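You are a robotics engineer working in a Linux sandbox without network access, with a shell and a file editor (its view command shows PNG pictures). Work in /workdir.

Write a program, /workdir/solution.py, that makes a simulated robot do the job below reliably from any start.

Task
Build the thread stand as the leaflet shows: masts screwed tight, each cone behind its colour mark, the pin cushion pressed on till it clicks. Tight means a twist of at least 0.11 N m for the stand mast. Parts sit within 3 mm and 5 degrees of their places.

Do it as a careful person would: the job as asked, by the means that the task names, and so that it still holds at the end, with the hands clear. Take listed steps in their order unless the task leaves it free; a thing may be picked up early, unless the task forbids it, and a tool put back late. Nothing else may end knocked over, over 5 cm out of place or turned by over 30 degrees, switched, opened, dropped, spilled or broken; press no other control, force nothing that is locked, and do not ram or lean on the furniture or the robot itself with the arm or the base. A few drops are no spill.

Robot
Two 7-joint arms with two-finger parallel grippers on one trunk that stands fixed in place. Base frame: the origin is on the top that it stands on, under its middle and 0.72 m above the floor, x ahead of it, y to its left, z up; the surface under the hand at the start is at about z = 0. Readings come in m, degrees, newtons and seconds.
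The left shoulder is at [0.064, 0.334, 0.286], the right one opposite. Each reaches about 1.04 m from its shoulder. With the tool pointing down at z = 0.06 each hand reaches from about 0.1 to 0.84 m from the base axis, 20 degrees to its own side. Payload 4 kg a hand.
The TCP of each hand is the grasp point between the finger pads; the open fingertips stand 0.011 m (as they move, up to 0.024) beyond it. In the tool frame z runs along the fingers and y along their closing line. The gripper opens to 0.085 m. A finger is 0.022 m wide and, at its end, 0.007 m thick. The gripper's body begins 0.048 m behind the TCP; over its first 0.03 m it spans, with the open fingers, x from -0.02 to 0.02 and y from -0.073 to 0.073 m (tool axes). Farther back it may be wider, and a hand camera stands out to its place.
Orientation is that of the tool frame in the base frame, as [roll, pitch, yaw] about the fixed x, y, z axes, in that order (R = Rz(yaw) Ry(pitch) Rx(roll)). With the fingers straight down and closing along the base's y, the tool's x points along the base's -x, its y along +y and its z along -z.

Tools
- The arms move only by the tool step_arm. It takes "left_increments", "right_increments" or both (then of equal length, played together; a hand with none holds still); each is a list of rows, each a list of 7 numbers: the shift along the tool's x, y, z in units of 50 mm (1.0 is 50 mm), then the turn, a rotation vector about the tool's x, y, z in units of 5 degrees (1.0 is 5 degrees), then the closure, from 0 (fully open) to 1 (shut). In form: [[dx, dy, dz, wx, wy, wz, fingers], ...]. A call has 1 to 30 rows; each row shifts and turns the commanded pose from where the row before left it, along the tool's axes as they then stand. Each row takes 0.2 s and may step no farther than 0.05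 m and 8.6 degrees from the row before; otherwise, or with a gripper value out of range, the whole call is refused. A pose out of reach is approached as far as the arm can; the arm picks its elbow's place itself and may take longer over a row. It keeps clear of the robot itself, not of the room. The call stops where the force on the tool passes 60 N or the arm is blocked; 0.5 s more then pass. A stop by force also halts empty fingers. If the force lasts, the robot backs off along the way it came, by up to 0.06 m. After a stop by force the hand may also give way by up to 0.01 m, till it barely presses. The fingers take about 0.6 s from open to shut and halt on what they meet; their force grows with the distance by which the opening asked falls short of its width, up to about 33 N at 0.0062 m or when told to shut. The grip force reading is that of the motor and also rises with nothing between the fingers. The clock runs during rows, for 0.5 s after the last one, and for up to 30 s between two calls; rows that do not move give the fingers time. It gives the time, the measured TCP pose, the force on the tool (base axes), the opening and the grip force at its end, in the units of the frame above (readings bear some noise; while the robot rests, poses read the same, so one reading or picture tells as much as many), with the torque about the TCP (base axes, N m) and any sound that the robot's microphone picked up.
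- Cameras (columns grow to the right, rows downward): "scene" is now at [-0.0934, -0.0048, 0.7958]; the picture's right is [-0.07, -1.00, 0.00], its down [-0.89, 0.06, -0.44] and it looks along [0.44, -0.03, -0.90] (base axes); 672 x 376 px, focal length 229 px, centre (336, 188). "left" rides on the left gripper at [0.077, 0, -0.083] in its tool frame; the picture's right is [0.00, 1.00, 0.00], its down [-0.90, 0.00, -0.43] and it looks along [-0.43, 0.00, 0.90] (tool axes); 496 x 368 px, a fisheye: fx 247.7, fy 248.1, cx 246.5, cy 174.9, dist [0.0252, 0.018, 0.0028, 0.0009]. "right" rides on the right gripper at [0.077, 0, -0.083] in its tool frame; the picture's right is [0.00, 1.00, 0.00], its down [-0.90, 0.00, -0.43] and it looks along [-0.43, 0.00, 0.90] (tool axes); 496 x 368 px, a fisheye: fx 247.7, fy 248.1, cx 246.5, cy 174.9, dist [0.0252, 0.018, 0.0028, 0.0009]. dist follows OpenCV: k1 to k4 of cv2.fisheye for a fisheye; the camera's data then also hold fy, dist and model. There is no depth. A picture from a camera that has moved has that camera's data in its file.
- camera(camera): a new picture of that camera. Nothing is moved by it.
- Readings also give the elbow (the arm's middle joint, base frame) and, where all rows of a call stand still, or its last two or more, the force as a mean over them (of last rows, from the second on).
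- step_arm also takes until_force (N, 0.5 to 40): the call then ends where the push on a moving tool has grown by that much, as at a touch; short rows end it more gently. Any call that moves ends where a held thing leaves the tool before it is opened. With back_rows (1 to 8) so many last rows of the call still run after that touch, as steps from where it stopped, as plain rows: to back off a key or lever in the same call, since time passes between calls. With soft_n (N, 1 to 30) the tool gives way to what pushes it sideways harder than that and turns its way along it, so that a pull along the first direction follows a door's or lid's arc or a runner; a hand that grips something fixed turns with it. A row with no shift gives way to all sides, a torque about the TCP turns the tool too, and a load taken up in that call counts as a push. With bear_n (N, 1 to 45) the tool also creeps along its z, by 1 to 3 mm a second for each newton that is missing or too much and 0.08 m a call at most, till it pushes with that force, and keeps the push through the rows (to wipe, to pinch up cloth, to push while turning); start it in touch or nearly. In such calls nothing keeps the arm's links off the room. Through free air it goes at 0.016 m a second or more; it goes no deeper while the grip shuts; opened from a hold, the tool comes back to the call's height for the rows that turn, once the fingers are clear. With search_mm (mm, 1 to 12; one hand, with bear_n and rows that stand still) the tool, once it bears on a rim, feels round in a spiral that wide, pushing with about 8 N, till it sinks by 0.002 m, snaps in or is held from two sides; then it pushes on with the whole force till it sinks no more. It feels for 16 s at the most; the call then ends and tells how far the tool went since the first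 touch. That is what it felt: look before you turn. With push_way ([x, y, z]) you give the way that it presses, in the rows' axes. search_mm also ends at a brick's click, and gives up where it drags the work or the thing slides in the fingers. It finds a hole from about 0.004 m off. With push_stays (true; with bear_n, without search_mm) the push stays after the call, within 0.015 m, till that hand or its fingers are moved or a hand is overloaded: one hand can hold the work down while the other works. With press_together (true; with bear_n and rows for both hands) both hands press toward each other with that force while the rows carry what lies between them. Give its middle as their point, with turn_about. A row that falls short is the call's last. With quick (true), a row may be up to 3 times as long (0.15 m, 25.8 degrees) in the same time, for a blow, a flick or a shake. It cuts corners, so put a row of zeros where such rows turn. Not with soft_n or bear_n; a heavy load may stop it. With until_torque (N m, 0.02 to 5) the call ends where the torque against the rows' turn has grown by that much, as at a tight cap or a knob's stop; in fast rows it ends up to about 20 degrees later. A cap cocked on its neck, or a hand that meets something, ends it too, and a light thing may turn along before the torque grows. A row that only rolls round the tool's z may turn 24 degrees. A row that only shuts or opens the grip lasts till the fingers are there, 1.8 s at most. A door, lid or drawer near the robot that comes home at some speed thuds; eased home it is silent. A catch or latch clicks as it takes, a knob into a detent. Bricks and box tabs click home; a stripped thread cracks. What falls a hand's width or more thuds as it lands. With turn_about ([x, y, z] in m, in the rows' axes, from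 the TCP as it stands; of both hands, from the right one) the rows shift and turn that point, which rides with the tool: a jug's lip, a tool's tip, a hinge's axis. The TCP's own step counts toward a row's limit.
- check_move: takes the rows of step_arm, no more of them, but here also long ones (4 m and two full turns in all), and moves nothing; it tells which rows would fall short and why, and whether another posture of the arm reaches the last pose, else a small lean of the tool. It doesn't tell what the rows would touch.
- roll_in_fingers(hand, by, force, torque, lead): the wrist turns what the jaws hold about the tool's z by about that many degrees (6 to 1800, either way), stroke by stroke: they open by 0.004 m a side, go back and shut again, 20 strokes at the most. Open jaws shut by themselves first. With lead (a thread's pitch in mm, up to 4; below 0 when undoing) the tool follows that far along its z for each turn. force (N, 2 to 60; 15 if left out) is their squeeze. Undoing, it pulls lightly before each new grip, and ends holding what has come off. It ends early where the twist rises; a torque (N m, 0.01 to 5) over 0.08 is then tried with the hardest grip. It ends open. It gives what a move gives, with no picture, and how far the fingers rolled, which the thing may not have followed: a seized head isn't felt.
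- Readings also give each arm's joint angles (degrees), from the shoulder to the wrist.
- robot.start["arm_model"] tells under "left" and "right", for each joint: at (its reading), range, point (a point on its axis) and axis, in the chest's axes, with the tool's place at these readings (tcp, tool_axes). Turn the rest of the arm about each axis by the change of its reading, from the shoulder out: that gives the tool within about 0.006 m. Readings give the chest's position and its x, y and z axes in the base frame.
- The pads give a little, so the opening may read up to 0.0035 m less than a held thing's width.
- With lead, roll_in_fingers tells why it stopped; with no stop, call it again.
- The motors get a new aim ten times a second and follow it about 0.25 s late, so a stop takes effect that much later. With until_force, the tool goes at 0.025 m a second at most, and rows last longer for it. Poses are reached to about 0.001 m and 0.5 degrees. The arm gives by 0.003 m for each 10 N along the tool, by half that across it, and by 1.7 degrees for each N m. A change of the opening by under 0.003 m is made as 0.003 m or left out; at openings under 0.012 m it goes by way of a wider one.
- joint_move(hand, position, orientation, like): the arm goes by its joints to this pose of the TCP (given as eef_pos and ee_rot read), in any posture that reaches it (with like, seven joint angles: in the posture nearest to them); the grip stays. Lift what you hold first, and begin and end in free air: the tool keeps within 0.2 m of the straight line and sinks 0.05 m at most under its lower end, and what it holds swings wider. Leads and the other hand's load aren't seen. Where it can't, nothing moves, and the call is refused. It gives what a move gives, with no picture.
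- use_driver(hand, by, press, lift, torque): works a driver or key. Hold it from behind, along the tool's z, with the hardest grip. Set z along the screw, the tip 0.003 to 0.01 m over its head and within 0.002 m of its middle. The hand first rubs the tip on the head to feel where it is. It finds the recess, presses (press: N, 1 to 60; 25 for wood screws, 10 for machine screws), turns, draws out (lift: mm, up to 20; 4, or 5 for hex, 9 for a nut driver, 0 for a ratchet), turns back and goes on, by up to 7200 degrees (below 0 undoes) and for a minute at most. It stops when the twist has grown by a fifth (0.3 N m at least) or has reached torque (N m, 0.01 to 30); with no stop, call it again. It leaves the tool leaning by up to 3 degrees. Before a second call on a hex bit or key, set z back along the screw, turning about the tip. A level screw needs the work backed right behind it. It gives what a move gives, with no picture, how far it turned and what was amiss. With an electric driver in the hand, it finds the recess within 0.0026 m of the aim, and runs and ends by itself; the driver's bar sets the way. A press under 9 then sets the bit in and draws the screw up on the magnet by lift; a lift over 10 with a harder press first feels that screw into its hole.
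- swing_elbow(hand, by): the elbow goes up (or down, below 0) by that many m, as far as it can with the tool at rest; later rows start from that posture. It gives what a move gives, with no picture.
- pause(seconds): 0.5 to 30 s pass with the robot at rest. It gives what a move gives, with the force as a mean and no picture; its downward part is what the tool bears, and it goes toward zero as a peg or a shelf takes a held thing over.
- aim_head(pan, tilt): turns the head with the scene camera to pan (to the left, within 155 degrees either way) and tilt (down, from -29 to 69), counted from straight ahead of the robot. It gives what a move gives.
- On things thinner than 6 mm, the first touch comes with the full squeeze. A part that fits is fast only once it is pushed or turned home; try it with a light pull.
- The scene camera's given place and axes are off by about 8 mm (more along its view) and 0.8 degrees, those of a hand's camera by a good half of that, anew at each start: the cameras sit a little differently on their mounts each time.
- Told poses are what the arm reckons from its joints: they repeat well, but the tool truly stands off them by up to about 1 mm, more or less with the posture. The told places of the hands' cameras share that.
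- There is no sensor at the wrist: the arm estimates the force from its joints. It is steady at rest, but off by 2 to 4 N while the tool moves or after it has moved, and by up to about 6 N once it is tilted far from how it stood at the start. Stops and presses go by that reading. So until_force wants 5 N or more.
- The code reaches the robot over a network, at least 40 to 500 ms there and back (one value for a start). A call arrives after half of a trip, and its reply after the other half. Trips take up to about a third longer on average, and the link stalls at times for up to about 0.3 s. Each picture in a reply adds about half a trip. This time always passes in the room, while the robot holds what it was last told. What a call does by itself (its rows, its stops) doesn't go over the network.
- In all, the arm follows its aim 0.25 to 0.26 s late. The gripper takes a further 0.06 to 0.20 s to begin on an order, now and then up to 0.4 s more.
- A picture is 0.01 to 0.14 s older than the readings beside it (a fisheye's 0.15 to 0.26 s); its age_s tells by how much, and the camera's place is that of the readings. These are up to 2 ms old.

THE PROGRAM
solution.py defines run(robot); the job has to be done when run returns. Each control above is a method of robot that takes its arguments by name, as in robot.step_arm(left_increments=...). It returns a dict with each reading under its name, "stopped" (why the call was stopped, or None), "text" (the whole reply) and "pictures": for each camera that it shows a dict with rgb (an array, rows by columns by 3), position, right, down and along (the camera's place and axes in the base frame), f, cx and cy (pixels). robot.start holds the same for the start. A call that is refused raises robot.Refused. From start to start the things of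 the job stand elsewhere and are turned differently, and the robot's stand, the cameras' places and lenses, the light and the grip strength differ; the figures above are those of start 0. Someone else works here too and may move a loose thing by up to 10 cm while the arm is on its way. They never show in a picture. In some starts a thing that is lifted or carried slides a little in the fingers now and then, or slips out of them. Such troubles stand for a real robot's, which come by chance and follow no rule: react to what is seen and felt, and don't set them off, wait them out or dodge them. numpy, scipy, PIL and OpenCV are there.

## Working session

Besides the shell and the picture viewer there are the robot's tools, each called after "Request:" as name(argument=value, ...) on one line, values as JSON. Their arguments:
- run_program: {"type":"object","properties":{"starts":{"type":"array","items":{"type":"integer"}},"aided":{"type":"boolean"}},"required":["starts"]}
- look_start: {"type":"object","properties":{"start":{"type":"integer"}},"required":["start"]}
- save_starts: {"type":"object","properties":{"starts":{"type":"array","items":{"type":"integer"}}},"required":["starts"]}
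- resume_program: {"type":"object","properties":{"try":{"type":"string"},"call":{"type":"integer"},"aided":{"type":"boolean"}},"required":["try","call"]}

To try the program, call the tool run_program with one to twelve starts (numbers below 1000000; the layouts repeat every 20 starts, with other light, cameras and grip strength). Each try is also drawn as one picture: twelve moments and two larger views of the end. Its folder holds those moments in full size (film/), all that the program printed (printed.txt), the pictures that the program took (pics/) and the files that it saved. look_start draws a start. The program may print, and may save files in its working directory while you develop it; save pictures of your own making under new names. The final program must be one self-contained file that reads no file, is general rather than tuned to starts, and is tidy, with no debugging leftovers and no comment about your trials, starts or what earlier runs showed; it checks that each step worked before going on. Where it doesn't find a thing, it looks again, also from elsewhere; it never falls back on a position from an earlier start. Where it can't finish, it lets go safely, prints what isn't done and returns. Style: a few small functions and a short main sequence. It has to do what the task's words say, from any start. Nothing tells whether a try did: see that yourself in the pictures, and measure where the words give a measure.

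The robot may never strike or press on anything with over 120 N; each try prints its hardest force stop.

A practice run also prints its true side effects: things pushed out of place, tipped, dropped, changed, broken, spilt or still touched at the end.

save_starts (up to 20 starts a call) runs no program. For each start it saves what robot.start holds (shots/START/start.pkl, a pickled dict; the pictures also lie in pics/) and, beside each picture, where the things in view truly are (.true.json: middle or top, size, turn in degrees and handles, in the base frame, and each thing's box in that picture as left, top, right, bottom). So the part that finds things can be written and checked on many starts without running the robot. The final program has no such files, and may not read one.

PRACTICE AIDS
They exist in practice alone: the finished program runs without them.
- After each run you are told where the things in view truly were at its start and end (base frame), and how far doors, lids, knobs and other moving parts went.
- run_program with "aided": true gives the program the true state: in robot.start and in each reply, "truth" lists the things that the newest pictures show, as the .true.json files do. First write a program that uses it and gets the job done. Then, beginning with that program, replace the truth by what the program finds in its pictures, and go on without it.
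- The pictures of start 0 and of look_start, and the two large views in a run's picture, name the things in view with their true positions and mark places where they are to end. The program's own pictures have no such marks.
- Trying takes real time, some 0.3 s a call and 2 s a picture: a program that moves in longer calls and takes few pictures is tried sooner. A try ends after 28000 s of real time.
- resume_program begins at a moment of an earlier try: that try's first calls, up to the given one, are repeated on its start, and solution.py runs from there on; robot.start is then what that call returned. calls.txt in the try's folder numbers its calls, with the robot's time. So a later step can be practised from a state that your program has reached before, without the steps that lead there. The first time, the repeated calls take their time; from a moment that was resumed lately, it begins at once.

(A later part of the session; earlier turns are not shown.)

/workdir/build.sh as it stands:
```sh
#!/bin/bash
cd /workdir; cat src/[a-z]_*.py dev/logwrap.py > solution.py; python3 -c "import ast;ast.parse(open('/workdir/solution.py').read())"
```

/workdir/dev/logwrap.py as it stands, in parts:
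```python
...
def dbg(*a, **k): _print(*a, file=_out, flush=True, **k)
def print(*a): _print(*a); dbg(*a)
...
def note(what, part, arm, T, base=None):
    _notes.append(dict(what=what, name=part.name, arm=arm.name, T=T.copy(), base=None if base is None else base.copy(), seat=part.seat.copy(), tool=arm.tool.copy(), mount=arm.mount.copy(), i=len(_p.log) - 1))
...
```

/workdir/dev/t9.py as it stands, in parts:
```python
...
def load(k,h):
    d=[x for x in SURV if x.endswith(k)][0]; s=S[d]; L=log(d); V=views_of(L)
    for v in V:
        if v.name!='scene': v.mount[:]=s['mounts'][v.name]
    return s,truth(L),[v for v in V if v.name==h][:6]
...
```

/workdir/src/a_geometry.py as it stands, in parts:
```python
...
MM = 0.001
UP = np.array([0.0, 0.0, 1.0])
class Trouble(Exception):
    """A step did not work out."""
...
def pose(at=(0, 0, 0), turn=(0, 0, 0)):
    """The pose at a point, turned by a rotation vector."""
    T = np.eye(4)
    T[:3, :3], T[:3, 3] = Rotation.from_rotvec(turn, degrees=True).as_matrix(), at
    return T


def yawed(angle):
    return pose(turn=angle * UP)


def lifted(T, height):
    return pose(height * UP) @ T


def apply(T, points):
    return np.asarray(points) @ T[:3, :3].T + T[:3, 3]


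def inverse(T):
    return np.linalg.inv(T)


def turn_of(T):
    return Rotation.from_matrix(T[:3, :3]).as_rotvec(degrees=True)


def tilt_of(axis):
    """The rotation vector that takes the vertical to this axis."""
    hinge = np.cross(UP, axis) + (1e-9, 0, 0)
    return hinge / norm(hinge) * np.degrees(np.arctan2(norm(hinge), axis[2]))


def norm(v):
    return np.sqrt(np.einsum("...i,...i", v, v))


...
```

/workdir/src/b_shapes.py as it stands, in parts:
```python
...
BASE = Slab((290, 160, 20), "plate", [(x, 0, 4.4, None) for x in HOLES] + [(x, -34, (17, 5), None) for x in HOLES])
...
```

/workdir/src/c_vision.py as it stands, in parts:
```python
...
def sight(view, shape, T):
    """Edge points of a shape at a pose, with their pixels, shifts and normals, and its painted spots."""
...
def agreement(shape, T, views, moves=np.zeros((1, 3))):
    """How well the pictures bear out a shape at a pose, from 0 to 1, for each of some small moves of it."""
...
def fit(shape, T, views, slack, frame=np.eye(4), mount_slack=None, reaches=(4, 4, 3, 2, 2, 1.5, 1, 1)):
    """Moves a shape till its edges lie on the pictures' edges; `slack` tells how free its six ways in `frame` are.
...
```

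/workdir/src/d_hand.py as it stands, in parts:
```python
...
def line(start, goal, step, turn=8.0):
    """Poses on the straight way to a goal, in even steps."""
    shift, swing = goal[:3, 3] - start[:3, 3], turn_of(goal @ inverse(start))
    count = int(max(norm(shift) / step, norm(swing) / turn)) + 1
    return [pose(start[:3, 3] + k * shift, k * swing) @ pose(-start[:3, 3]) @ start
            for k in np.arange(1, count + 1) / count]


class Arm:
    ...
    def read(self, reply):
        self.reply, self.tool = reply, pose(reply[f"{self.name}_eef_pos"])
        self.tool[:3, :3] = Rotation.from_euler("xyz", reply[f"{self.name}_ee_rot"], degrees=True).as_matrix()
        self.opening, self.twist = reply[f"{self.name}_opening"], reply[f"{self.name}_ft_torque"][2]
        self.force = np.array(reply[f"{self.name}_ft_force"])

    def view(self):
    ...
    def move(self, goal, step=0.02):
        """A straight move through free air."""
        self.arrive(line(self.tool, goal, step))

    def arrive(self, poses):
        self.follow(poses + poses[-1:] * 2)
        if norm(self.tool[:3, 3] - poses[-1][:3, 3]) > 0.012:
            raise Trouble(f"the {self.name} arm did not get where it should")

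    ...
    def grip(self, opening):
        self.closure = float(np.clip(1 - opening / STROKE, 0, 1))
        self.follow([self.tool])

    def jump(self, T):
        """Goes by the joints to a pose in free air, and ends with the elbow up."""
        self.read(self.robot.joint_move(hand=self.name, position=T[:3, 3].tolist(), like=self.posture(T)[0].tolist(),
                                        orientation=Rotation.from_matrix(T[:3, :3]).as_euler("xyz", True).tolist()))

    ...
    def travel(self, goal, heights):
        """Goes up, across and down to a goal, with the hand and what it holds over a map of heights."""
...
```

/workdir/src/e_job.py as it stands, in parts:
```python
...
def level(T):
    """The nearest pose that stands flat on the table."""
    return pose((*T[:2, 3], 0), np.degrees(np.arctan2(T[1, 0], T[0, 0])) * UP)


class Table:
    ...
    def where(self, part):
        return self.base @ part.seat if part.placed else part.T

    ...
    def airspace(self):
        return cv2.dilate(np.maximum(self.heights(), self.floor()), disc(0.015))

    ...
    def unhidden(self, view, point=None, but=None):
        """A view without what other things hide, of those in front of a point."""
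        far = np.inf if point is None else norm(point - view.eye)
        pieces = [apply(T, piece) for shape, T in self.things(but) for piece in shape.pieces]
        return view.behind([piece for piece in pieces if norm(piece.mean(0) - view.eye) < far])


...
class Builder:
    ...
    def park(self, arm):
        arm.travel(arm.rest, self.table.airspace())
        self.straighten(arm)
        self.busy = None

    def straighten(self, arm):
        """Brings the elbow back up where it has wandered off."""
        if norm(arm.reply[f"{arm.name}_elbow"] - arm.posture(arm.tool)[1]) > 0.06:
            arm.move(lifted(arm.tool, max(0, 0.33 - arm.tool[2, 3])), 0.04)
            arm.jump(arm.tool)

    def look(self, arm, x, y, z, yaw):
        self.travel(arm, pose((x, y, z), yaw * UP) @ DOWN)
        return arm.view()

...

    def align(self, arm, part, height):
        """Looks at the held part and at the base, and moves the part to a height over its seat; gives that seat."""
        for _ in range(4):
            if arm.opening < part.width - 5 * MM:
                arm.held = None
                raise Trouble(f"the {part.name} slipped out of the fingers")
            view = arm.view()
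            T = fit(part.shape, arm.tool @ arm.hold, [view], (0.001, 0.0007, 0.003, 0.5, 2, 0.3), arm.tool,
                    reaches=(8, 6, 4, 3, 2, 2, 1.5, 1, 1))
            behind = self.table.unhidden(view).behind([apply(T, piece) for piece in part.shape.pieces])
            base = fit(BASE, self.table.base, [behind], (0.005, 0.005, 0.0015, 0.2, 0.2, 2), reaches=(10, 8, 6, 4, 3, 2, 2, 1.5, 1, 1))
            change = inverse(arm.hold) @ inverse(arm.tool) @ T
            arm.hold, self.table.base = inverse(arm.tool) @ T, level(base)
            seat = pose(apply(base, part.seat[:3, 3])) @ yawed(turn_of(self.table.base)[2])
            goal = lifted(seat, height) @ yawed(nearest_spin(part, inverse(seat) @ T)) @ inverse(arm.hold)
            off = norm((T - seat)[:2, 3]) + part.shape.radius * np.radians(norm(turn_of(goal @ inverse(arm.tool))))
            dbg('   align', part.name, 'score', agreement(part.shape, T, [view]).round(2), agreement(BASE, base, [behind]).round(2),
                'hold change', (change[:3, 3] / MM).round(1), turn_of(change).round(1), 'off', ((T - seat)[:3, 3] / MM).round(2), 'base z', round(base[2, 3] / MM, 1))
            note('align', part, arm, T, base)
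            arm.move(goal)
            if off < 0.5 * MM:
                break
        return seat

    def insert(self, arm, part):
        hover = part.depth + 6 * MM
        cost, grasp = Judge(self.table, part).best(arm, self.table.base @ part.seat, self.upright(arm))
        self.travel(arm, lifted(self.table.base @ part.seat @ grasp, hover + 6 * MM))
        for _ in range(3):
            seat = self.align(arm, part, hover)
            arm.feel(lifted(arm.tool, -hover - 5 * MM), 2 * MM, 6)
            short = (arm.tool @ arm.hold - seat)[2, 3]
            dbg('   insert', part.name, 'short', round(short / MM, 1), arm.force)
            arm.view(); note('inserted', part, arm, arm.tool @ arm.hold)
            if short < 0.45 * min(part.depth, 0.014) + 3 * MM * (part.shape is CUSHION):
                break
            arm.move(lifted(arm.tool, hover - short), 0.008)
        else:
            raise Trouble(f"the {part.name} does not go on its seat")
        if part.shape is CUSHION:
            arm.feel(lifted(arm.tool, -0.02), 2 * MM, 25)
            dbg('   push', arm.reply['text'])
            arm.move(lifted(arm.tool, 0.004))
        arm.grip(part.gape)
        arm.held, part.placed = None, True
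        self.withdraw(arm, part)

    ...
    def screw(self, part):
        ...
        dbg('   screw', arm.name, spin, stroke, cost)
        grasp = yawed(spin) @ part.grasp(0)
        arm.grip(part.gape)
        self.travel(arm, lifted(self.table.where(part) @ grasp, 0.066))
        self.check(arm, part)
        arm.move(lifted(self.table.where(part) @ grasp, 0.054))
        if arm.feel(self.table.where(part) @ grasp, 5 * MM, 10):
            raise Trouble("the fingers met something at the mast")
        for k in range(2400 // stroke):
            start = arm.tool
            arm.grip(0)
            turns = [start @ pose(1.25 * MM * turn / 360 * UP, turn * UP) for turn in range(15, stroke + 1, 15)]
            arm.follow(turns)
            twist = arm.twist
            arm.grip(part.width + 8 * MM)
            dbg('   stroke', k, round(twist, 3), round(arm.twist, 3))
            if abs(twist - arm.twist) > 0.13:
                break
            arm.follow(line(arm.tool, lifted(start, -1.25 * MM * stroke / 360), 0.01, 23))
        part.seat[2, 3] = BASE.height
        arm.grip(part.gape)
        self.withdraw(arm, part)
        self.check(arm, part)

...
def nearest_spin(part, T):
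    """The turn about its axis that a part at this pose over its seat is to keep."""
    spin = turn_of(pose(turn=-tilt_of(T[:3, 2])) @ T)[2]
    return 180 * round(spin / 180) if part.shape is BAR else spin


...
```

View /workdir/start0/pics/000_scene.png

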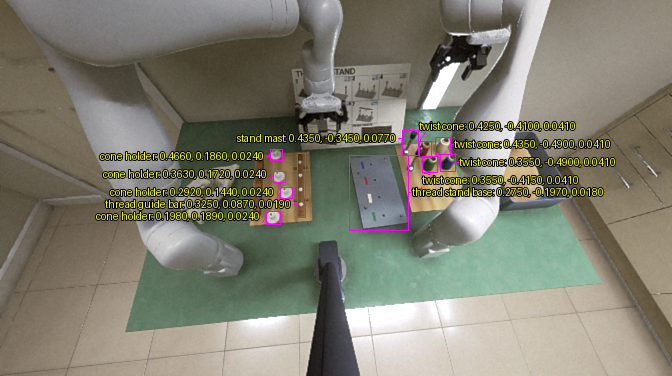

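```bash
cd /workdir && tail -75 runs/011_start11/dev.txt | cut -c1-250
```

```text
   #29 camera right  (0.7s)
   #30 step_arm right t=67.0 [0.3351, 0.0318, 0.2097] [-179.9, 0.2, 109.9] F[-0.3, 0.6, 1.6] T[0.09, 0.09, 0.04] o=0.0852 g=0.1 j=[17, 38, -60, 92, 34, 71, 26] {'right_increments': 16}   (1.7s)
   #31 camera right  (0.7s)
   #32 step_arm right t=71.0 [0.3359, -0.0563, 0.23] [179.8, -0.1, 175.1] F[-0.4, 0.3, 0.1] T[0.02, -0.02, 0.15] o=0.0852 g=0.1 j=[-5, 42, -85, 102, 43, 78, 86] {'right_increments': 16}   (1.8s)
   #33 camera right  (0.7s)
calibrated right 0.8 [ 0.0018 -0.0037  0.0118 -0.1249 -0.3755 -0.2481] [ 0.33628155 -0.01650228]
   #34 step_arm right t=75.2 [0.3297, -0.1401, 0.2802] [179.9, 0.1, 134.9] F[-0.2, 0.4, 0.6] T[0.01, -0.04, 0.14] o=0.0852 g=0.0 j=[-27, 28, -89, 105, 29, 76, 66] {'right_increments': 13}   (1.9s)
   #35 camera right  (0.6s)
   #36 step_arm right t=78.5 [0.4204, -0.2996, 0.2606] [-179.8, 0.1, 90.1] F[-1.0, -0.6, 1.0] T[0.14, -0.12, 0.16] o=0.0852 g=0.0 j=[-48, 29, -77, 102, 29, 73, 54] {'right_increments': 13}   (1.5s)
   #37 camera right  (0.6s)
   #38 step_arm right t=81.4 [0.2599, -0.3008, 0.2604] [179.8, 0.2, 90.1] F[0.6, -1.0, 0.4] T[0.22, 0.07, -0.01] o=0.0852 g=0.1 j=[-91, 25, -123, 124, 22, 71, 48] {'right_increments': 11}   (1.3s)
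   #39 camera right  (0.6s)
   #40 step_arm right t=85.9 [0.2796, -0.2997, 0.2793] [-179.8, 0.2, -0.1] F[-1.6, 0.5, 0.7] T[-0.07, -0.2, 0.22] o=0.0852 g=0.2 j=[-118, 13, -133, 120, 10, 70, -19] {'right_increments': 19}   (2.0s)
   #41 camera right  (0.7s)
   #42 step_arm right t=88.9 [0.4199, -0.3802, 0.2797] [-179.9, -0.1, 0.0] F[-0.6, 0.4, 0.9] T[0.07, -0.02, 0.21] o=0.0852 g=0.0 j=[-141, -19, -114, 100, -18, 73, 31] {'right_increments': 11}   (1.3s)
   #43 camera right  (0.7s)
   #44 step_arm right t=92.4 [0.3307, -0.4596, 0.3311] [180.0, -0.1, 45.0] F[0.4, 0.6, 1.4] T[-0.06, 0.13, 0.09] o=0.0852 g=0.1 j=[-142, -1, -112, 102, -1, 78, 75] {'right_increments': 14}   (1.6s)
   #45 camera right  (0.6s)
found guide bar 0.64 [0.325  0.1873 0.016 ] [ 0. -0.  0.]
found cone holder 0.57 [0.286  0.2475 0.0084] [ 0. -0.  0.]
found cone holder 0.55 [0.1771 0.2609 0.0082] [0. 0. 0.]
found cone holder 0.54 [0.3769 0.2614 0.0083] [0. 0. 0.]
found cone holder 0.47 [0.4795 0.3724 0.008 ] [-11.  13.   0.]
found blue cone 0.55 [ 0.3568 -0.3903  0.0086] [ 0. -0.  0.]
found red cone 0.51 [ 0.4249 -0.3159  0.0086] [0. 0. 0.]
found cream cone 0.45 [ 0.4364 -0.3897  0.0086] [0. 0. 0.]
found green cone 0.51 [ 0.356  -0.3151  0.0079] [ 0. -0.  0.]
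found pin cushion 0.43 [ 0.2515 -0.2746  0.0078] [0. 0. 0.]
found mast 0.48 [ 0.4361 -0.2446  0.0078] [ 0. -0.  0.]
found mast 0.44 [ 0.3562 -0.2448  0.0077] [0. 0. 0.]
found thimble 0.54 [ 0.2253 -0.224   0.008 ] [ 0. -0.  0.]
==  mast
      option right 0 0.12 0.22
   #46 step_arm right t=118.7 [0.3306, -0.4595, 0.3311] [180.0, -0.1, 45.0] F[0.7, 0.6, 1.6] T[-0.05, 0.16, 0.1] o=0.0396 g=0.1 j=[-142, -1, -112, 102, -1, 78, 75] {'right_increments': 1}   (12.7s)
   #47 step_arm right t=122.7 [0.4355, -0.2453, 0.1873] [179.7, 0.2, 10.2] F[-0.3, -1.3, 1.0] T[0.25, -0.07, 0.07] o=0.0396 g=0.1 j=[-133, -26, -128, 107, -23, 59, 25] {'right_increments': 17}   (2.2s)
   #48 camera right  (0.6s)
   sharpen mast 0.44 [-0.2 -0.3 -0.1] [ 0. -0.  0.]
   #49 step_arm right t=124.0 [0.4358, -0.2454, 0.1768] [-179.8, 0.1, 9.7] F[-1.4, -0.2, 0.9] T[0.03, -0.21, 0.26] o=0.0396 g=0.0 j=[-134, -27, -128, 108, -25, 57, 26] {'right_increments': 3}   (0.7s)
   #50 step_arm right t=126.7 [0.436, -0.2449, 0.1237] [-179.9, 0.0, 10.0] F[-0.9, 1.1, 1.6] T[-0.13, -0.12, 0.17] o=0.0396 g=0.1 j=[-137, -32, -133, 112, -31, 49, 31] {'right_increments': 11, 'until_force': 10}   (1.6s)
   #51 step_arm right t=127.7 [0.436, -0.2448, 0.124] [-179.9, 0.0, 10.0] F[-1.0, 1.2, 2.2] T[-0.09, -0.17, 0.16] o=0.0216 g=32.5 j=[-137, -32, -133, 112, -31, 49, 31] {'right_increments': 1}   (1.2s)
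   #52 step_arm right t=129.5 [0.4362, -0.2445, 0.1538] [-179.9, 0.0, 10.0] F[1.0, 0.5, -0.9] T[-0.03, 0.19, 0.07] o=0.0216 g=32.6 j=[-136, -28, -131, 110, -27, 53, 28] {'right_increments': 6}   (1.7s)
   #53 step_arm right t=133.5 [0.386, 0.1071, 0.1589] [179.9, -0.2, 54.1] F[-0.4, -0.4, 0.0] T[0.09, -0.08, 0.18] o=0.0216 g=32.0 j=[-111, -42, -146, 78, -24, 67, 21] {'right_increments': 17}   (3.3s)
   #54 camera right  (0.7s)
   align mast score [0.3] [0.63] hold change [-0.1 -1.  -0.1] [ 0.1  0.1 -0. ] off [-1.   -0.81 17.2 ] base z 0.3
   #55 step_arm right t=134.8 [0.3875, 0.1083, 0.1552] [179.9, -0.2, 54.1] F[-0.8, -1.0, 1.5] T[0.21, -0.19, 0.22] o=0.0216 g=32.7 j=[-111, -43, -146, 77, -24, 66, 21] {'right_increments': 3}   (1.1s)
   #56 camera right  (0.6s)
   align mast score [0.3] [0.62] hold change [-0.2  0.1 -0.2] [ 0. -0. -0.] off [ 0.36  0.3  13.53] base z 0.1
   #57 step_arm right t=136.1 [0.3875, 0.1083, 0.1548] [-180.0, 0.6, 54.1] F[0.1, 0.1, 0.0] T[0.07, -0.11, 0.17] o=0.0216 g=32.5 j=[-111, -44, -147, 76, -24, 68, 21] {'right_increments': 3}   (1.0s)
   #58 camera right  (0.7s)
   align mast score [0.32] [0.63] hold change [ 0.1  0.3 -0.1] [ 0.  -0.1  0. ] off [-0.65 -0.85 13.02] base z 0.1
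   #59 step_arm right t=137.5 [0.3873, 0.1083, 0.1543] [-180.0, -0.4, 54.1] F[0.6, -0.2, 0.3] T[0.16, 0.05, 0.13] o=0.0216 g=33.5 j=[-111, -43, -146, 78, -24, 66, 21] {'right_increments': 3}   (1.1s)
   #60 camera right  (0.6s)
   align mast score [0.3] [0.62] hold change [-0.3 -0.2  0.2] [ 0.1  0.1 -0. ] off [ 0.28  0.63 12.67] base z 0.2
   #61 step_arm right t=138.8 [0.3874, 0.1081, 0.1546] [179.7, 0.1, 54.1] F[0.1, -0.5, 0.6] T[0.23, -0.06, 0.08] o=0.0216 g=32.2 j=[-111, -43, -146, 77, -24, 67, 21] {'right_increments': 3}   (1.0s)
   #62 step_arm right t=141.5 [0.3873, 0.1079, 0.1412] [179.9, 0.2, 54.1] F[-1.1, -0.5, 1.8] T[0.14, -0.16, 0.12] o=0.0216 g=32.9 j=[-112, -44, -148, 78, -24, 65, 21] {'right_increments': 9, 'until_force': 6} stopped in row 9 (right hand): the force 
   insert mast short -0.4 [-1.1 -0.5  1.8]
   #63 camera right  (0.6s)
   #64 step_arm right t=142.6 [0.3873, 0.1079, 0.1412] [179.9, 0.2, 54.1] F[-0.5, -0.4, 1.4] T[0.16, -0.12, 0.13] o=0.0405 g=0.1 j=[-112, -44, -148, 78, -24, 65, 21] {'right_increments': 1}   (0.7s)
   #65 step_arm right t=144.5 [0.3881, 0.1079, 0.206] [179.9, 0.1, 54.1] F[-0.5, -0.4, -0.9] T[0.17, -0.12, 0.11] o=0.0405 g=0.1 j=[-112, -40, -147, 72, -21, 74, 19] {'right_increments': 7}   (1.0s)
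   #66 camera right  (0.6s)
   check mast [0.41] [-0.8 -0.7 -2. ] [ 0.1  0.  -0. ]
   screw right 20 120 1.675255588025052
   #67 step_arm right t=145.5 [0.388, 0.1078, 0.2058] [179.9, 0.2, 54.1] F[-0.5, -0.4, -0.8] T[0.18, -0.11, 0.09] o=0.0405 g=0.0 j=[-112, -40, -147, 72, -21, 74, 19] {'right_increments': 1}   (0.5s)
   #68 step_arm right t=149.1 [0.3877, 0.1082, 0.2078] [-179.9, 0.2, 114.2] F[-1.7, 0.0, 1.0] T[-0.01, -0.31, 0.1] o=0.0405 g=0.1 j=[-113, -40, -149, 72, -20, 74, 78] {'right_increments': 15}   (1.8s)
   #69 camera right  (0.7s)
   check mast [0.36] [ 0.9 -0.6 -2.4] [ 0.1 -0.2 -0. ]
   #70 step_arm right t=150.4 [0.3877, 0.1072, 0.1957] [179.9, -0.2, 114.2] F[-0.4, -0.7, 1.5] T[0.17, -0.12, 0.1] o=0.0405 g=0.1 j=[-113, -40, -149, 74, -21, 71, 79] {'right_increments': 3}   (0.6s)
   #71 step_arm right t=153.2 [0.3877, 0.1076, 0.1422] [179.9, -0.2, 114.2] F[-0.2, 1.2, 1.8] T[-0.19, -0.05, 0.12] o=0.0405 g=0.0 j=[-112, -43, -149, 79, -23, 64, 81] {'right_increments': 11, 'until_force': 10}   (1.2s)
   #72 step_arm right t=154.4 [0.3868, 0.107, 0.1419] [-179.8, 0.1, 114.1] F[-3.2, 0.1, 1.6] T[-0.24, -0.01, 0.12] o=0.0216 g=32.5 j=[-112, -44, -149, 78, -23, 65, 81] {'right_increments': 1}   (0.7s)
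   #73 step_arm right t=156.7 [0.3868, 0.1071, 0.1416] [-179.8, 0.2, -5.7] F[-7.2, -5.6, 0.7] T[0.29, -0.09, 0.25] o=0.0216 g=32.7 j=[-94, -68, -92, 78, -68, 93, -13] {'right_increments': 8}   (2.1s)
   #74 step_arm right t=158.1 [0.3868, 0.107, 0.1415] [-179.8, 0.2, -5.7] F[-0.9, -1.6, -0.1] T[0.34, -0.06, 0.27] o=0.0303 g=0.2 j=[-94, -68, -92, 78, -68, 93, -13] {'right_increments': 1}   (0.9s)
   stroke 0 0.25 0.27
   #75 step_arm right t=160.5 [0.3892, 0.1092, 0.1412] [179.7, -0.3, 114.4] F[-1.0, -1.3, 1.2] T[0.22, -0.18, 0.11] o=0.0303 g=0.0 j=[-107, -46, -138, 78, -32, 67, 87] {'right_increments': 6}   (1.2s)
   #76 step_arm right t=161.7 [0.3866, 0.1081, 0.1415] [-179.9, -0.3, 114.1] F[-4.8, -3.8, 3.0] T[0.12, 0.18, 0.07] o=0.0216 g=32.8 j=[-107, -46, -138, 78, -32, 68, 87] {'right_increments': 1}   (0.8s)
   # REFUSED step_arm row 1 steps farther than a row can; nothing moved
```

```bash
cd /workdir && python3 - <<'E'
import pickle
s=pickle.load(open('shots/0/start.pkl','rb'))
print([ (j['range']) for j in s['arm_model']['right']['joints']] if 'joints' in s['arm_model']['right'] else s['arm_model']['right'])
E
python3 - <<'E'
import re
p='/workdir/src/e_job.py'; s=open(p).read()
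a=s.index("    def straighten(self, arm):"); b=s.index("    def look(self, arm")
s=s[:a]+s[b:]
s=s.replace('''        arm.travel(arm.rest, self.table.airspace())
        self.straighten(arm)
        self.busy = None
''','''        """Takes a hand to its rest, and unwinds its arm there."""
        arm.travel(arm.rest, self.table.airspace())
        if arm.wound > 20:
            arm.jump(arm.rest)
        self.busy = None
''')
s=s.replace("        self.straighten(arm)\n        arm.grip(part.gape)","        if arm.wound > 60:\n            self.park(arm)\n        arm.grip(part.gape)")
a=s.index("    def align(self, arm, part, height):"); b=s.index("    def insert(self, arm, part):")
s=s[:a]+'''    def sight(self, arm, part):
        """Looks at the held part and at the base; gives the part's seat."""
        if arm.opening < part.width - 5 * MM:
            arm.held = None
            raise Trouble(f"the {part.name} slipped out of the fingers")
        view = arm.view()
        T = fit(part.shape, arm.tool @ arm.hold, [view], (0.001, 0.0007, 0.003, 0.5, 2, 0.3), arm.tool,
                reaches=(8, 6, 4, 3, 2, 2, 1.5, 1, 1))
        behind = self.table.unhidden(view).behind([apply(T, piece) for piece in part.shape.pieces])
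        base = fit(BASE, self.table.base, [behind], (0.005, 0.005, 0.0015, 0.2, 0.2, 2), reaches=(10, 8, 6, 4, 3, 2, 2, 1.5, 1, 1))
        change = inverse(arm.hold) @ inverse(arm.tool) @ T
        arm.hold, self.table.base = inverse(arm.tool) @ T, level(base)
        seat = pose(apply(base, part.seat[:3, 3])) @ yawed(turn_of(self.table.base)[2])
        dbg('   align', part.name, 'score', agreement(part.shape, T, [view]).round(2), agreement(BASE, base, [behind]).round(2),
            'hold change', (change[:3, 3] / MM).round(1), turn_of(change).round(1), 'off', ((T - seat)[:3, 3] / MM).round(2), 'base z', round(base[2, 3] / MM, 1))
        note('align', part, arm, T, base)
        return seat

    def align(self, arm, part, height):
        """Brings the held part to a height right over its seat; gives that seat."""
        seat = self.sight(arm, part)
        for _ in range(3):
            arm.move(lifted(seat, height) @ yawed(nearest_spin(part, inverse(seat) @ arm.tool @ arm.hold)) @ inverse(arm.hold))
            seat = self.sight(arm, part)
            if norm(tilt_of((arm.tool @ arm.hold)[:3, 2])) < 1 and norm((arm.tool @ arm.hold - seat)[:2, 3]) < 2 * MM:
                break
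        for _ in range(4):
            off = (seat - arm.tool @ arm.hold)[:3, 3] * (1, 1, 0)
            dbg('   off', (off / MM).round(2))
            if norm(off) < 0.35 * MM:
                break
            arm.move(pose(off) @ arm.tool)
        return seat

'''+s[b:]
a=s.index("        for k in range(2400 // stroke):"); b=s.index("        part.seat[2, 3] = BASE.height")
s=s[:a]+'''        start = self.table.where(part) @ grasp
        end = start @ pose(1.25 * MM * stroke / 360 * UP, stroke * UP)
        for k in range(2400 // stroke):
            arm.closure = 1.0
            arm.arrive([start] * 5 + line(start, end, 0.01))
            twist = arm.twist
            arm.grip(part.width + 8 * MM)
            dbg('   stroke', k, round(twist, 3), round(arm.twist, 3))
            if abs(twist - arm.twist) > 0.13:
                break
            arm.move(start)
'''+s[b:]
open(p,'w').write(s)
p='/workdir/src/d_hand.py'; s=open(p).read()
s=s.replace('''        self.force = np.array(reply[f"{self.name}_ft_force"])
''','''        self.force, self.wound = np.array(reply[f"{self.name}_ft_force"]), abs(reply[f"{self.name}_joint angles"][2])
''')
open(p,'w').write(s)
E
./build.sh
```

```text
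{'at': [38.18, 26.67, 74.75, 85.76, -25.72, 86.99, -143.63], 'range': [[-175.0, 175.0], [-126.0, 126.0], [-175.0, 175.0], [2.0, 145.0], [-175.0, 175.0], [-117.0, 117.0], [-175.0, 175.0]], 'point': [[0.06, -0.33, -0.1283], [0.0633, -0.3342, 0.0], [0.1415, -0.2809, 0.188], [0.219, -0.2178, 0.3733], [0.3901, -0.3362, 0.3597], [0.4755, -0.3987, 0.3543], [0.4758, -0.3986, 0.1868]], 'axis': [[0.0, 0.0, 1.0], [-0.6181, 0.7861, 0.0], [-0.3529, -0.2775, -0.8936], [0.5152, 0.7396, -0.4331], [-0.805, 0.591, 0.0517], [0.5918, 0.8061, 0.0003], [-0.0009, 0.0003, 1.0]], 'slides': [False, False, False, False, False, False, False], 'tcp': [0.4759, -0.3986, 0.0448], 'tool_axes': [[-1.0, -0.0014, -0.0009], [-0.0014, 1.0, -0.0003], [0.0009, -0.0003, -1.0]]}
```

Request:
run_program(starts=[11,4], aided=true)

```text
start 11: the program ran to its end; ended at 905 s after 428 calls; force stops 0; side effects: none; picture: runs/012_start11/film.png
truly, at the start (base frame, m): thread stand base middle [0.335, -0.017, 0.018], turned -86.0 degrees; spindle middle [0.22, 0.345, 0.038], turned 90.0 degrees; cone holder middle [0.177, 0.26, 0.024], turned -116.0 degrees; twist cone middle [0.355, -0.39, 0.041], turned 90.0 degrees; spindle middle [0.29, 0.345, 0.038], turned 90.0 degrees; cone holder middle [0.286, 0.247, 0.024], turned -86.0 degrees; twist cone middle [0.423, -0.316, 0.041], turned -61.0 degrees; spindle middle [0.36, 0.345, 0.038], turned 90.0 degrees; cone holder middle [0.377, 0.261, 0.024], turned 171.0 degrees; twist cone middle [0.435, -0.39, 0.041], turned 90.0 degrees; spindle middle [0.43, 0.345, 0.038], turned 90.0 degrees; cone holder middle [0.484, 0.376, 0.022], turned 15.0 degrees; twist cone middle [0.355, -0.315, 0.041], turned 90.0 degrees; thread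 guide bar middle [0.325, 0.187, 0.019], turned 0.0 degrees; thimble middle [0.224, -0.224, 0.02], turned 107.0 degrees; stand mast middle [0.435, -0.245, 0.077], turned 90.0 degrees
truly, at the end (base frame, m): thread stand base middle [0.336, -0.017, 0.018], turned -86.0 degrees; spindle middle [0.22, 0.345, 0.038], turned 90.0 degrees; cone holder middle [0.339, -0.05, 0.036], turned -27.0 degrees; twist cone middle [0.326, 0.09, 0.058], turned -56.0 degrees; spindle middle [0.29, 0.345, 0.038], turned 90.0 degrees; cone holder middle [0.327, 0.09, 0.036], turned 169.0 degrees; twist cone middle [0.334, 0.017, 0.058], turned -68.0 degrees; spindle middle [0.36, 0.345, 0.038], turned 90.0 degrees; cone holder middle [0.334, 0.018, 0.036], turned 105.0 degrees; twist cone middle [0.339, -0.05, 0.058], turned 174.0 degrees; spindle middle [0.43, 0.345, 0.038], turned 90.0 degrees; cone holder middle [0.344, -0.124, 0.036], turned -14.0 degrees; twist cone middle [0.343, -0.124, 0.058], turned -146.0 degrees; thread guide bar middle [0.396, -0.012, 0.148], turned -86.0 degrees; thimble middle [0.284, -0.094, 0.032], turned 111.0 degrees; stand mast middle [0.387, 0.107, 0.089], turned 135.0 degrees
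Not done: the spindle is not where it was
Not done: the spindle is not where it was
Not done: the spindle is not where it was
Not done: the spindle is not where it was

start 4: the program crashed; ended at 583 s after 220 calls; force stops 0; side effects: none; picture: runs/012_start4/film.png
truly, at the start (base frame, m): thread stand base middle [0.188, -0.035, 0.018], turned -83.0 degrees; spindle middle [0.17, 0.345, 0.038], turned 90.0 degrees; cone holder middle [0.19, 0.281, 0.024], turned -171.0 degrees; twist cone middle [0.305, -0.39, 0.041], turned 90.0 degrees; spindle middle [0.24, 0.345, 0.038], turned 90.0 degrees; cone holder middle [0.438, 0.351, 0.021], turned 86.0 degrees; twist cone middle [0.385, -0.315, 0.041], turned 90.0 degrees; spindle middle [0.31, 0.345, 0.038], turned 90.0 degrees; cone holder middle [0.283, 0.277, 0.024], turned 3.0 degrees; twist cone middle [0.385, -0.39, 0.041], turned 90.0 degrees; spindle middle [0.38, 0.345, 0.038], turned 90.0 degrees; cone holder middle [0.41, 0.255, 0.024], turned 32.0 degrees; twist cone middle [0.305, -0.315, 0.041], turned 90.0 degrees; thread guide bar middle [0.275, 0.187, 0.019], turned 0.0 degrees; thimble middle [0.17, -0.363, 0.02], turned 125.0 degrees; stand mast middle [0.385, -0.245, 0.077], turned 90.0 degrees
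truly, at the end (base frame, m): thread stand base middle [0.188, -0.035, 0.018], turned -83.0 degrees; spindle middle [0.17, 0.345, 0.038], turned 90.0 degrees; cone holder middle [0.19, 0.281, 0.024], turned -171.0 degrees; twist cone middle [0.305, -0.39, 0.041], turned 90.0 degrees; spindle middle [0.24, 0.345, 0.038], turned 90.0 degrees; cone holder middle [0.438, 0.351, 0.021], turned 86.0 degrees; twist cone middle [0.385, -0.315, 0.041], turned 90.0 degrees; spindle middle [0.31, 0.345, 0.038], turned 90.0 degrees; cone holder middle [0.283, 0.277, 0.024], turned 3.0 degrees; twist cone middle [0.385, -0.39, 0.041], turned 90.0 degrees; spindle middle [0.198, -0.116, 0.024], turned 6.0 degrees; cone holder middle [0.41, 0.255, 0.024], turned 32.0 degrees; twist cone middle [0.305, -0.315, 0.041], turned 90.0 degrees; thread guide bar middle [0.275, 0.187, 0.019], turned 0.0 degrees; thimble middle [0.17, -0.363, 0.02], turned 125.0 degrees; stand mast middle [0.262, -0.147, 0.089], turned 102.0 degrees
Not done: the spindle is not where it was
Not done: the spindle is not where it was
Not done: the spindle is not where it was
Not done: the spindle does not go on its seat
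Not done: the left arm did not get where it should
Traceback (most recent call last):
  File "solution.py", line 961, in run
    builder.install(part)
    ~~~~~~~~~~~~~~~^^^^^^
  File "solution.py", line 941, in install
    self.pick(arm, part, grasp)
    ~~~~~~~~~^^^^^^^^^^^^^^^^^^
  File "solution.py", line 801, in pick
    self.park(arm)
    ~~~~~~~~~^^^^^
  File "solution.py", line 723, in park
    arm.travel(arm.rest, self.table.airspace())
    ~~~~~~~~~~^^^^^^^^^^^^^^^^^^^^^^^^^^^^^^^^^
  File "solution.py", line 589, in travel
    self.arrive([T for a, b in zip([self.tool] + corners, corners) for T in line(a, b, 0.04)])
    ~~~~~~~~~~~^^^^^^^^^^^^^^^^^^^^^^^^^^^^^^^^^^^^^^^^^^^^^^^^^^^^^^^^^^^^^^^^^^^^^^^^^^^^^^^
  File "solution.py", line 552, in arrive
    raise Trouble(f"the {self.name} arm did not get where it should")
<run_path>.Trouble: the left arm did not get where it should

During handling of the above exception, another exception occurred:

Traceback (most recent call last):
  File "solution.py", line 1006, in run
    _run(p)
    ~~~~^^^
  File "solution.py", line 967, in run
    arm.move(lifted(arm.tool, 0.08))
    ~~~~~~~~^^^^^^^^^^^^^^^^^^^^^^^^
  File "solution.py", line 547, in move
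    self.arrive(line(self.tool, goal, step))
    ~~~~~~~~~~~^^^^^^^^^^^^^^^^^^^^^^^^^^^^^
  File "solution.py", line 552, in arrive
    raise Trouble(f"the {self.name} arm did not get where it should")
<run_path>.Trouble: the left arm did not get where it should
```

```bash
cd /workdir; grep -v '^   #' runs/012_start11/dev.txt | grep -v option | tail -n +16 | cut -c1-200
```

```text
==  mast
   sharpen mast 0.43 [-0.6 -0.7 -0.1] [ 0. -0.  0.]
   align mast score [0.33] [0.59] hold change [-0.3 -0.6 -0.3] [ 0.5 -0.1 -0. ] off [ 1.55 -0.18 18.27] base z 0.3
   align mast score [0.31] [0.58] hold change [ 0.2 -0.8 -0.1] [-0.  -0.1  0. ] off [-1.000e-01 -1.000e-02  1.325e+01] base z 0.3
   off [ 0.1   0.01 -0.  ]
   insert mast short -1.4 [-2.  -1.   1.5]
   check mast [0.42] [-0.8 -0.9 -2.1] [ 0.3 -0.   0. ]
   screw right 20 120 1.675830009916604
   check mast [0.34] [ 0.7 -0.8 -2. ] [ 0.1  0.  -0. ]
   stroke 0 0.06 0.06
   stroke 1 0.22 0.24
   stroke 2 0.1 0.09
   stroke 3 0.19 0.13
   stroke 4 0.2 0.08
   stroke 5 0.15 0.1
   stroke 6 0.07 0.06
   stroke 7 0.24 0.11
   stroke 8 0.18 0.13
   stroke 9 0.09 0.06
   stroke 10 0.1 0.08
   stroke 11 0.26 0.04
   check mast [0.43] [-0.7 -0.2 -1.8] [ 0.1 -0.3 -0. ]
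==  mast
   sharpen mast 0.5 [-0.5 -0.7 -0.1] [ 0. -0.  0.]
   align mast score [0.23] [0.71] hold change [ 0.2 -0.3 -0.4] [ 0.6 -0.1 -0. ] off [ 0.2  -0.53 18.9 ] base z -0.1
   align mast score [0.25] [0.72] hold change [-0.1  0.2  0.1] [ 0.1 -0.1 -0. ] off [ 0.37  0.62 12.65] base z 0.2
   off [-0.37 -0.62 -0.  ]
   off [ 0.46  0.17 -0.  ]
   off [-0.64  0.27 -0.  ]
   off [ 0.53 -0.92 -0.  ]
   insert mast short -1.0 [-0.7 -0.2  1.8]
   check mast [0.44] [-0.6 -1.  -1.7] [ 0.2 -0.2  0. ]
   screw right 0 120 1.5877980837086656
   check mast [0.31] [ 0.2 -1.  -1.8] [ 0.2  0.1 -0. ]
   stroke 0 0.16 0.14
   stroke 1 0.13 0.15
   stroke 2 0.03 0.02
   stroke 3 0.13 0.18
   stroke 4 0.09 0.11
   stroke 5 0.15 0.1
   stroke 6 0.1 0.07
   stroke 7 0.08 0.02
   stroke 8 0.14 0.14
   stroke 9 0.13 0.03
   stroke 10 0.16 0.11
   stroke 11 0.36 0.06
   check mast [0.5] [-0.6  0.3 -1.4] [ 0.1 -0.4 -0. ]
==  spindle
   sharpen spindle 0.08 [-1.6 -0.9 -0. ] [0. 0. 0.]
Not done: the spindle is not where it was
==  spindle
   sharpen spindle 0.03 [-2.9 -0.4 -0. ] [0. 0. 0.]
Not done: the spindle is not where it was
==  spindle
   sharpen spindle 0.07 [-7.2 -0.7  0. ] [0. 0. 0.]
Not done: the spindle is not where it was
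==  spindle
   sharpen spindle 0.12 [-4.7 -0.3  0. ] [ 0. -0.  0.]
Not done: the spindle is not where it was
==  cone holder
   sharpen cone holder 0.31 [-0.1 -0.7 -0.1] [ 0. -0.  0.]
   align cone holder score [0.12] [0.59] hold change [ 0.3 -0.   0.6] [-0.  -0.2 -0. ] off [ 1.45  0.83 57.86] base z 0.8
   align cone holder score [0.12] [0.6] hold change [ 0.3  0.3 -0. ] [-0.1 -0.3 -0.1] off [ 3.0e-02 -2.9e-01  5.2e+01] base z 0.6
   off [-0.03  0.29 -0.  ]
   insert cone holder short 0.6 [-0.1 -0.4  0.7]
   check cone holder [0.4] [-0.8 -1.4  0.9] [-0.4  0.1  0. ]
==  cone holder
   sharpen cone holder 0.33 [-0.7 -0.6  0. ] [ 0. -0.  0.]
   align cone holder score [0.2] [0.57] hold change [ 0.6 -0.1  0.4] [ 0.  -0.2 -0. ] off [-1.31 -0.4  58.69] base z 0.2
   align cone holder score [0.19] [0.57] hold change [-0.3  0.2 -0.2] [-0.   0.1  0. ] off [ 0.16 -0.32 51.59] base z 0.2
   off [-0.16  0.32 -0.  ]
   off [-0.56 -0.67 -0.  ]
   off [ 0.64  0.32 -0.  ]
   off [-0.56  0.43 -0.  ]
   insert cone holder short 0.6 [-1.3  0.4  0.2]
   check cone holder [0.39] [ 0.5 -1.1  0.6] [-0.3 -0.1  0. ]
==  cone holder
   sharpen cone holder 0.35 [ 0.1 -1.4  0.2] [ 0. -0.  0.]
   align cone holder score [0.03] [0.48] hold change [-0.9 -1.4  0. ] [ 0.1  0.5 -0. ] off [-2.68 -2.27 57.28] base z 0.1
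   align cone holder score [0.03] [0.49] hold change [-0.3 -0.1 -0. ] [-0.   0.1  0. ] off [ 0.14  0.35 51.61] base z 0.1
   off [-0.14 -0.35 -0.  ]
   off [-0.24 -0.35 -0.  ]
   off [-0.14  0.65 -0.  ]
   off [ 0.06 -0.15 -0.  ]
   insert cone holder short 0.3 [0.2 1.2 3.5]
   check cone holder [0.23] [-0.1  0.6  0.6] [ 0.3  0.  -0. ]
==  cone holder
   sharpen cone holder 0.48 [-0.2 -0.1 -1. ] [-10.7  13.5   0. ]
   align cone holder score [0.28] [0.72] hold change [-0.1 -0.4  0.7] [ 0.  -0.1 -0. ] off [ 2.15  0.17 56.22] base z 0.9
   align cone holder score [0.27] [0.71] hold change [ 0.  -0.2  0. ] [ 0.  -0.1 -0. ] off [-4.60e-01 -1.00e-02  5.21e+01] base z 0.9
   off [ 0.46  0.01 -0.  ]
   off [-0.74  0.21 -0.  ]
   off [ 0.36  0.31 -0.  ]
   off [ 0.36  0.31 -0.  ]
   insert cone holder short 0.4 [-2.4  0.7  2. ]
   check cone holder [0.53] [0.7 0.7 1.1] [-0.4  0.1  0. ]
==  thimble
   sharpen thimble 0.24 [-2.3 -0.   0. ] [ 0. -0.  0.]
   align thimble score [0.17] [0.48] hold change [-0.1 -0.1  0.3] [-0.1 -0.   0. ] off [ 0.16 -0.21 28.66] base z -0.1
   align thimble score [0.15] [0.47] hold change [-0.1 -0.2  0.2] [-0.2 -0.1  0. ] off [ 0.32 -0.5  21.73] base z -0.0
   off [-0.32  0.5  -0.  ]
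   off [-0.42  0.5  -0.  ]
   off [ 0.48 -0.6  -0.  ]
   off [ 0.48 -0.7  -0.  ]
   insert thimble short 0.1 [-1.1  1.4  1.2]
   check thimble [0.34] [ 0.4 -0.7 -0.3] [-0.3 -0.4 -0. ]
==  pin cushion
   sharpen pin cushion 0.4 [ 0.2  0.3 -0.2] [ 0. -0.  0.]
   align pin cushion score [0.01] [0.42] hold change [ 1.2 -1.3 -0.1] [-1.8  0.7 -0. ] off [-3.000e-02  1.000e-02  2.023e+01] base z 1.0
   align pin cushion score [0.01] [0.43] hold change [ 0.  -0.8  0.4] [-0.5  0.1  0. ] off [ 0.55  0.74 15.78] base z 0.9
   off [-0.55 -0.74 -0.  ]
   off [-0.75  0.36 -0.  ]
   off [ 0.35  0.26 -0.  ]
   off [ 0.05 -0.54 -0.  ]
   insert pin cushion short 0.1 [-1.6 -0.8  1. ]
   push clock: 703.9
left_eef_pos: [0.33, 0.4599, 0.3303]
left_ee_rot: [-179.8, 0.1, -44.8]
left_ft_force: [-0.5, 0.3, -0.3]
left_ft_torque: [0.05, -0.07, 0.18]
left_opening: 0.0363
left_gripper_force: 0.1
left_joint angles: [-2.4, -1.9, 22.7, 104.1, 1.0, 77.5, 69.6]
left_elbow: [0.0481, 0.3351, 0.7059]
right_eef_pos: [0.2648, 0.0516, 0.0461]
right_ee_rot: [179.5, 18.5, 173.5]
right_ft_force: [-3.4, -6.8, 23.4]
right_ft_torque: [0.13, -0.11, 0.1]
right_opening: 0.0363
right_gripper_force: 32.1
right_joint angles: [38.5, 54.6, -57.2, 113.1, 76.4, 64.9, 35.1]
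right_elbow: [0.331, -0.1252, 0.5342]
right joints allow a turn about the tool's z of: [310.0, -140.0]
chest position: [0.0, -0.0, 0.2858]
chest axes: [[1.0, 0.0, 0.0002], [0.0, 1.0, 0.0], [-0.0002, 0.0, 1.0]]
head pan, tilt: [-0.1, 64.0]
heard: snap
   check pin cushion [0.09] [ 2.2 -0.1 -1.6] [-0.3 -0.3  0. ]
   press 0.0729 [ 0.2 -1.2  5.3]
   press 0.0729 [-0.8 -2.9 12.1]
   press 0.0728 [-1.2 -4.3 16.5]
   press 0.0728 [-2.3 -5.2 20.7]
   press 0.0728 [-3.  -6.8 27.3]
   press 0.0728 [-3.4 -8.1 31.7]
   press 0.0728 [-4.2 -9.7 38.6]
   press 0.0727 [-4.3 -8.9 42. ]
   press 0.0727 [ -4.7 -10.2  46.2]
   check pin cushion [0.42] [-0.1 -0.   0.8] [-0.3  3.3 -0. ]
==  blue cone
   sharpen blue cone 0.62 [-2.5  1.8 -0.4] [0. 0. 0.]
   align blue cone score [0.31] [0.69] hold change [-2.6  0.2  0.4] [ 1.   0.9 -0. ] off [-0.45 -0.69 52.09] base z 0.5
   align blue cone score [0.31] [0.68] hold change [-0.   0.2 -0.2] [ 0.1 -0.  -0. ] off [ 0.81  0.35 47.17] base z 0.8
   off [-0.81 -0.35 -0.  ]
   off [ 0.09 -0.43 -0.  ]
   off [-0.01  0.67 -0.  ]
   off [ 0.09 -0.35 -0.  ]
   insert blue cone short -0.3 [-0.4  0.6  1.1]
   check blue cone [0.52] [ 0.8 -0.2 -1.2] [ 0.1 -0.5  0. ]
==  red cone
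   sharpen red cone 0.46 [-2.1  0.7 -0.2] [ 0. -0.  0.]
   align red cone score [0.37] [0.58] hold change [-1.2  1.4  0.6] [1.1 1.  0. ] off [-0.1   1.77 55.53] base z -0.0
   align red cone score [0.39] [0.57] hold change [ 0.   0.5 -0.8] [-0.3 -0.3 -0. ] off [ 0.81  1.09 46.12] base z -0.1
   off [-0.81 -1.09 -0.  ]
   off [ 0.09 -0.19 -0.  ]
   insert red cone short 0.2 [0.9 0.  1.6]
   check red cone [0.5] [-1.3  0.  -0.8] [1.  0.7 0. ]
==  cream cone
   sharpen cream cone 0.38 [-1.6  0.  -0.2] [0. 0. 0.]
   align cream cone score [0.05] [0.4] hold change [-1.8 -1.1 -1.8] [-0.5 -0.5 -0. ] off [-0.28 -1.47 49.87] base z 0.2
   align cream cone score [0.05] [0.44] hold change [-0.8 -0.5 -0.1] [-0.2 -0.5 -0. ] off [ 0.86 -0.9  46.57] base z 0.2
   off [-0.86  0.9  -0.  ]
   off [ 0.14 -0.2  -0.  ]
   insert cream cone short -1.5 [-0.2 -0.7  2.1]
   check cream cone [0.14] [-0.8  0.9 -2.6] [ 1.5 -0.2  0. ]
==  green cone
   sharpen green cone 0.54 [-1.2  0.1 -0.5] [0. 0. 0.]
   align green cone score [0.23] [0.44] hold change [-2.5 -1.4  0.4] [ 0.2  0.8 -0. ] off [ 2.42 -1.3  52.25] base z 0.1
   align green cone score [0.24] [0.45] hold change [-0.3 -0.1 -0.2] [ 0.1  0.  -0. ] off [ 0.19 -0.06 47.27] base z -0.2
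   off [-0.19  0.06 -0.  ]
   insert green cone short 0.3 [-0.8 -0.2  1.5]
   check green cone [0.46] [ 0.8 -1.2 -1.3] [-1.  -0.5  0. ]
==  guide bar
   sharpen guide bar 0.57 [-1.5 -0.4  0.1] [ 0. -0.  0.]
   align guide bar score [0.47] [0.54] hold change [ 0.4 -0.1  0.8] [ 0.  -0.2 -0.1] off [ 3.25  0.46 24.91] base z -0.3
   align guide bar score [0.48] [0.53] hold change [ 0.  -0.   0.2] [ 0. -0.  0.] off [ 0.22  0.03 17.83] base z -0.2
   off [-0.22 -0.03 -0.  ]
   insert guide bar short 0.0 [-1.7  1.5  1.8]
   check guide bar [0.51] [0.4 0.2 0. ] [-0.1 -0.1  0.2]
```

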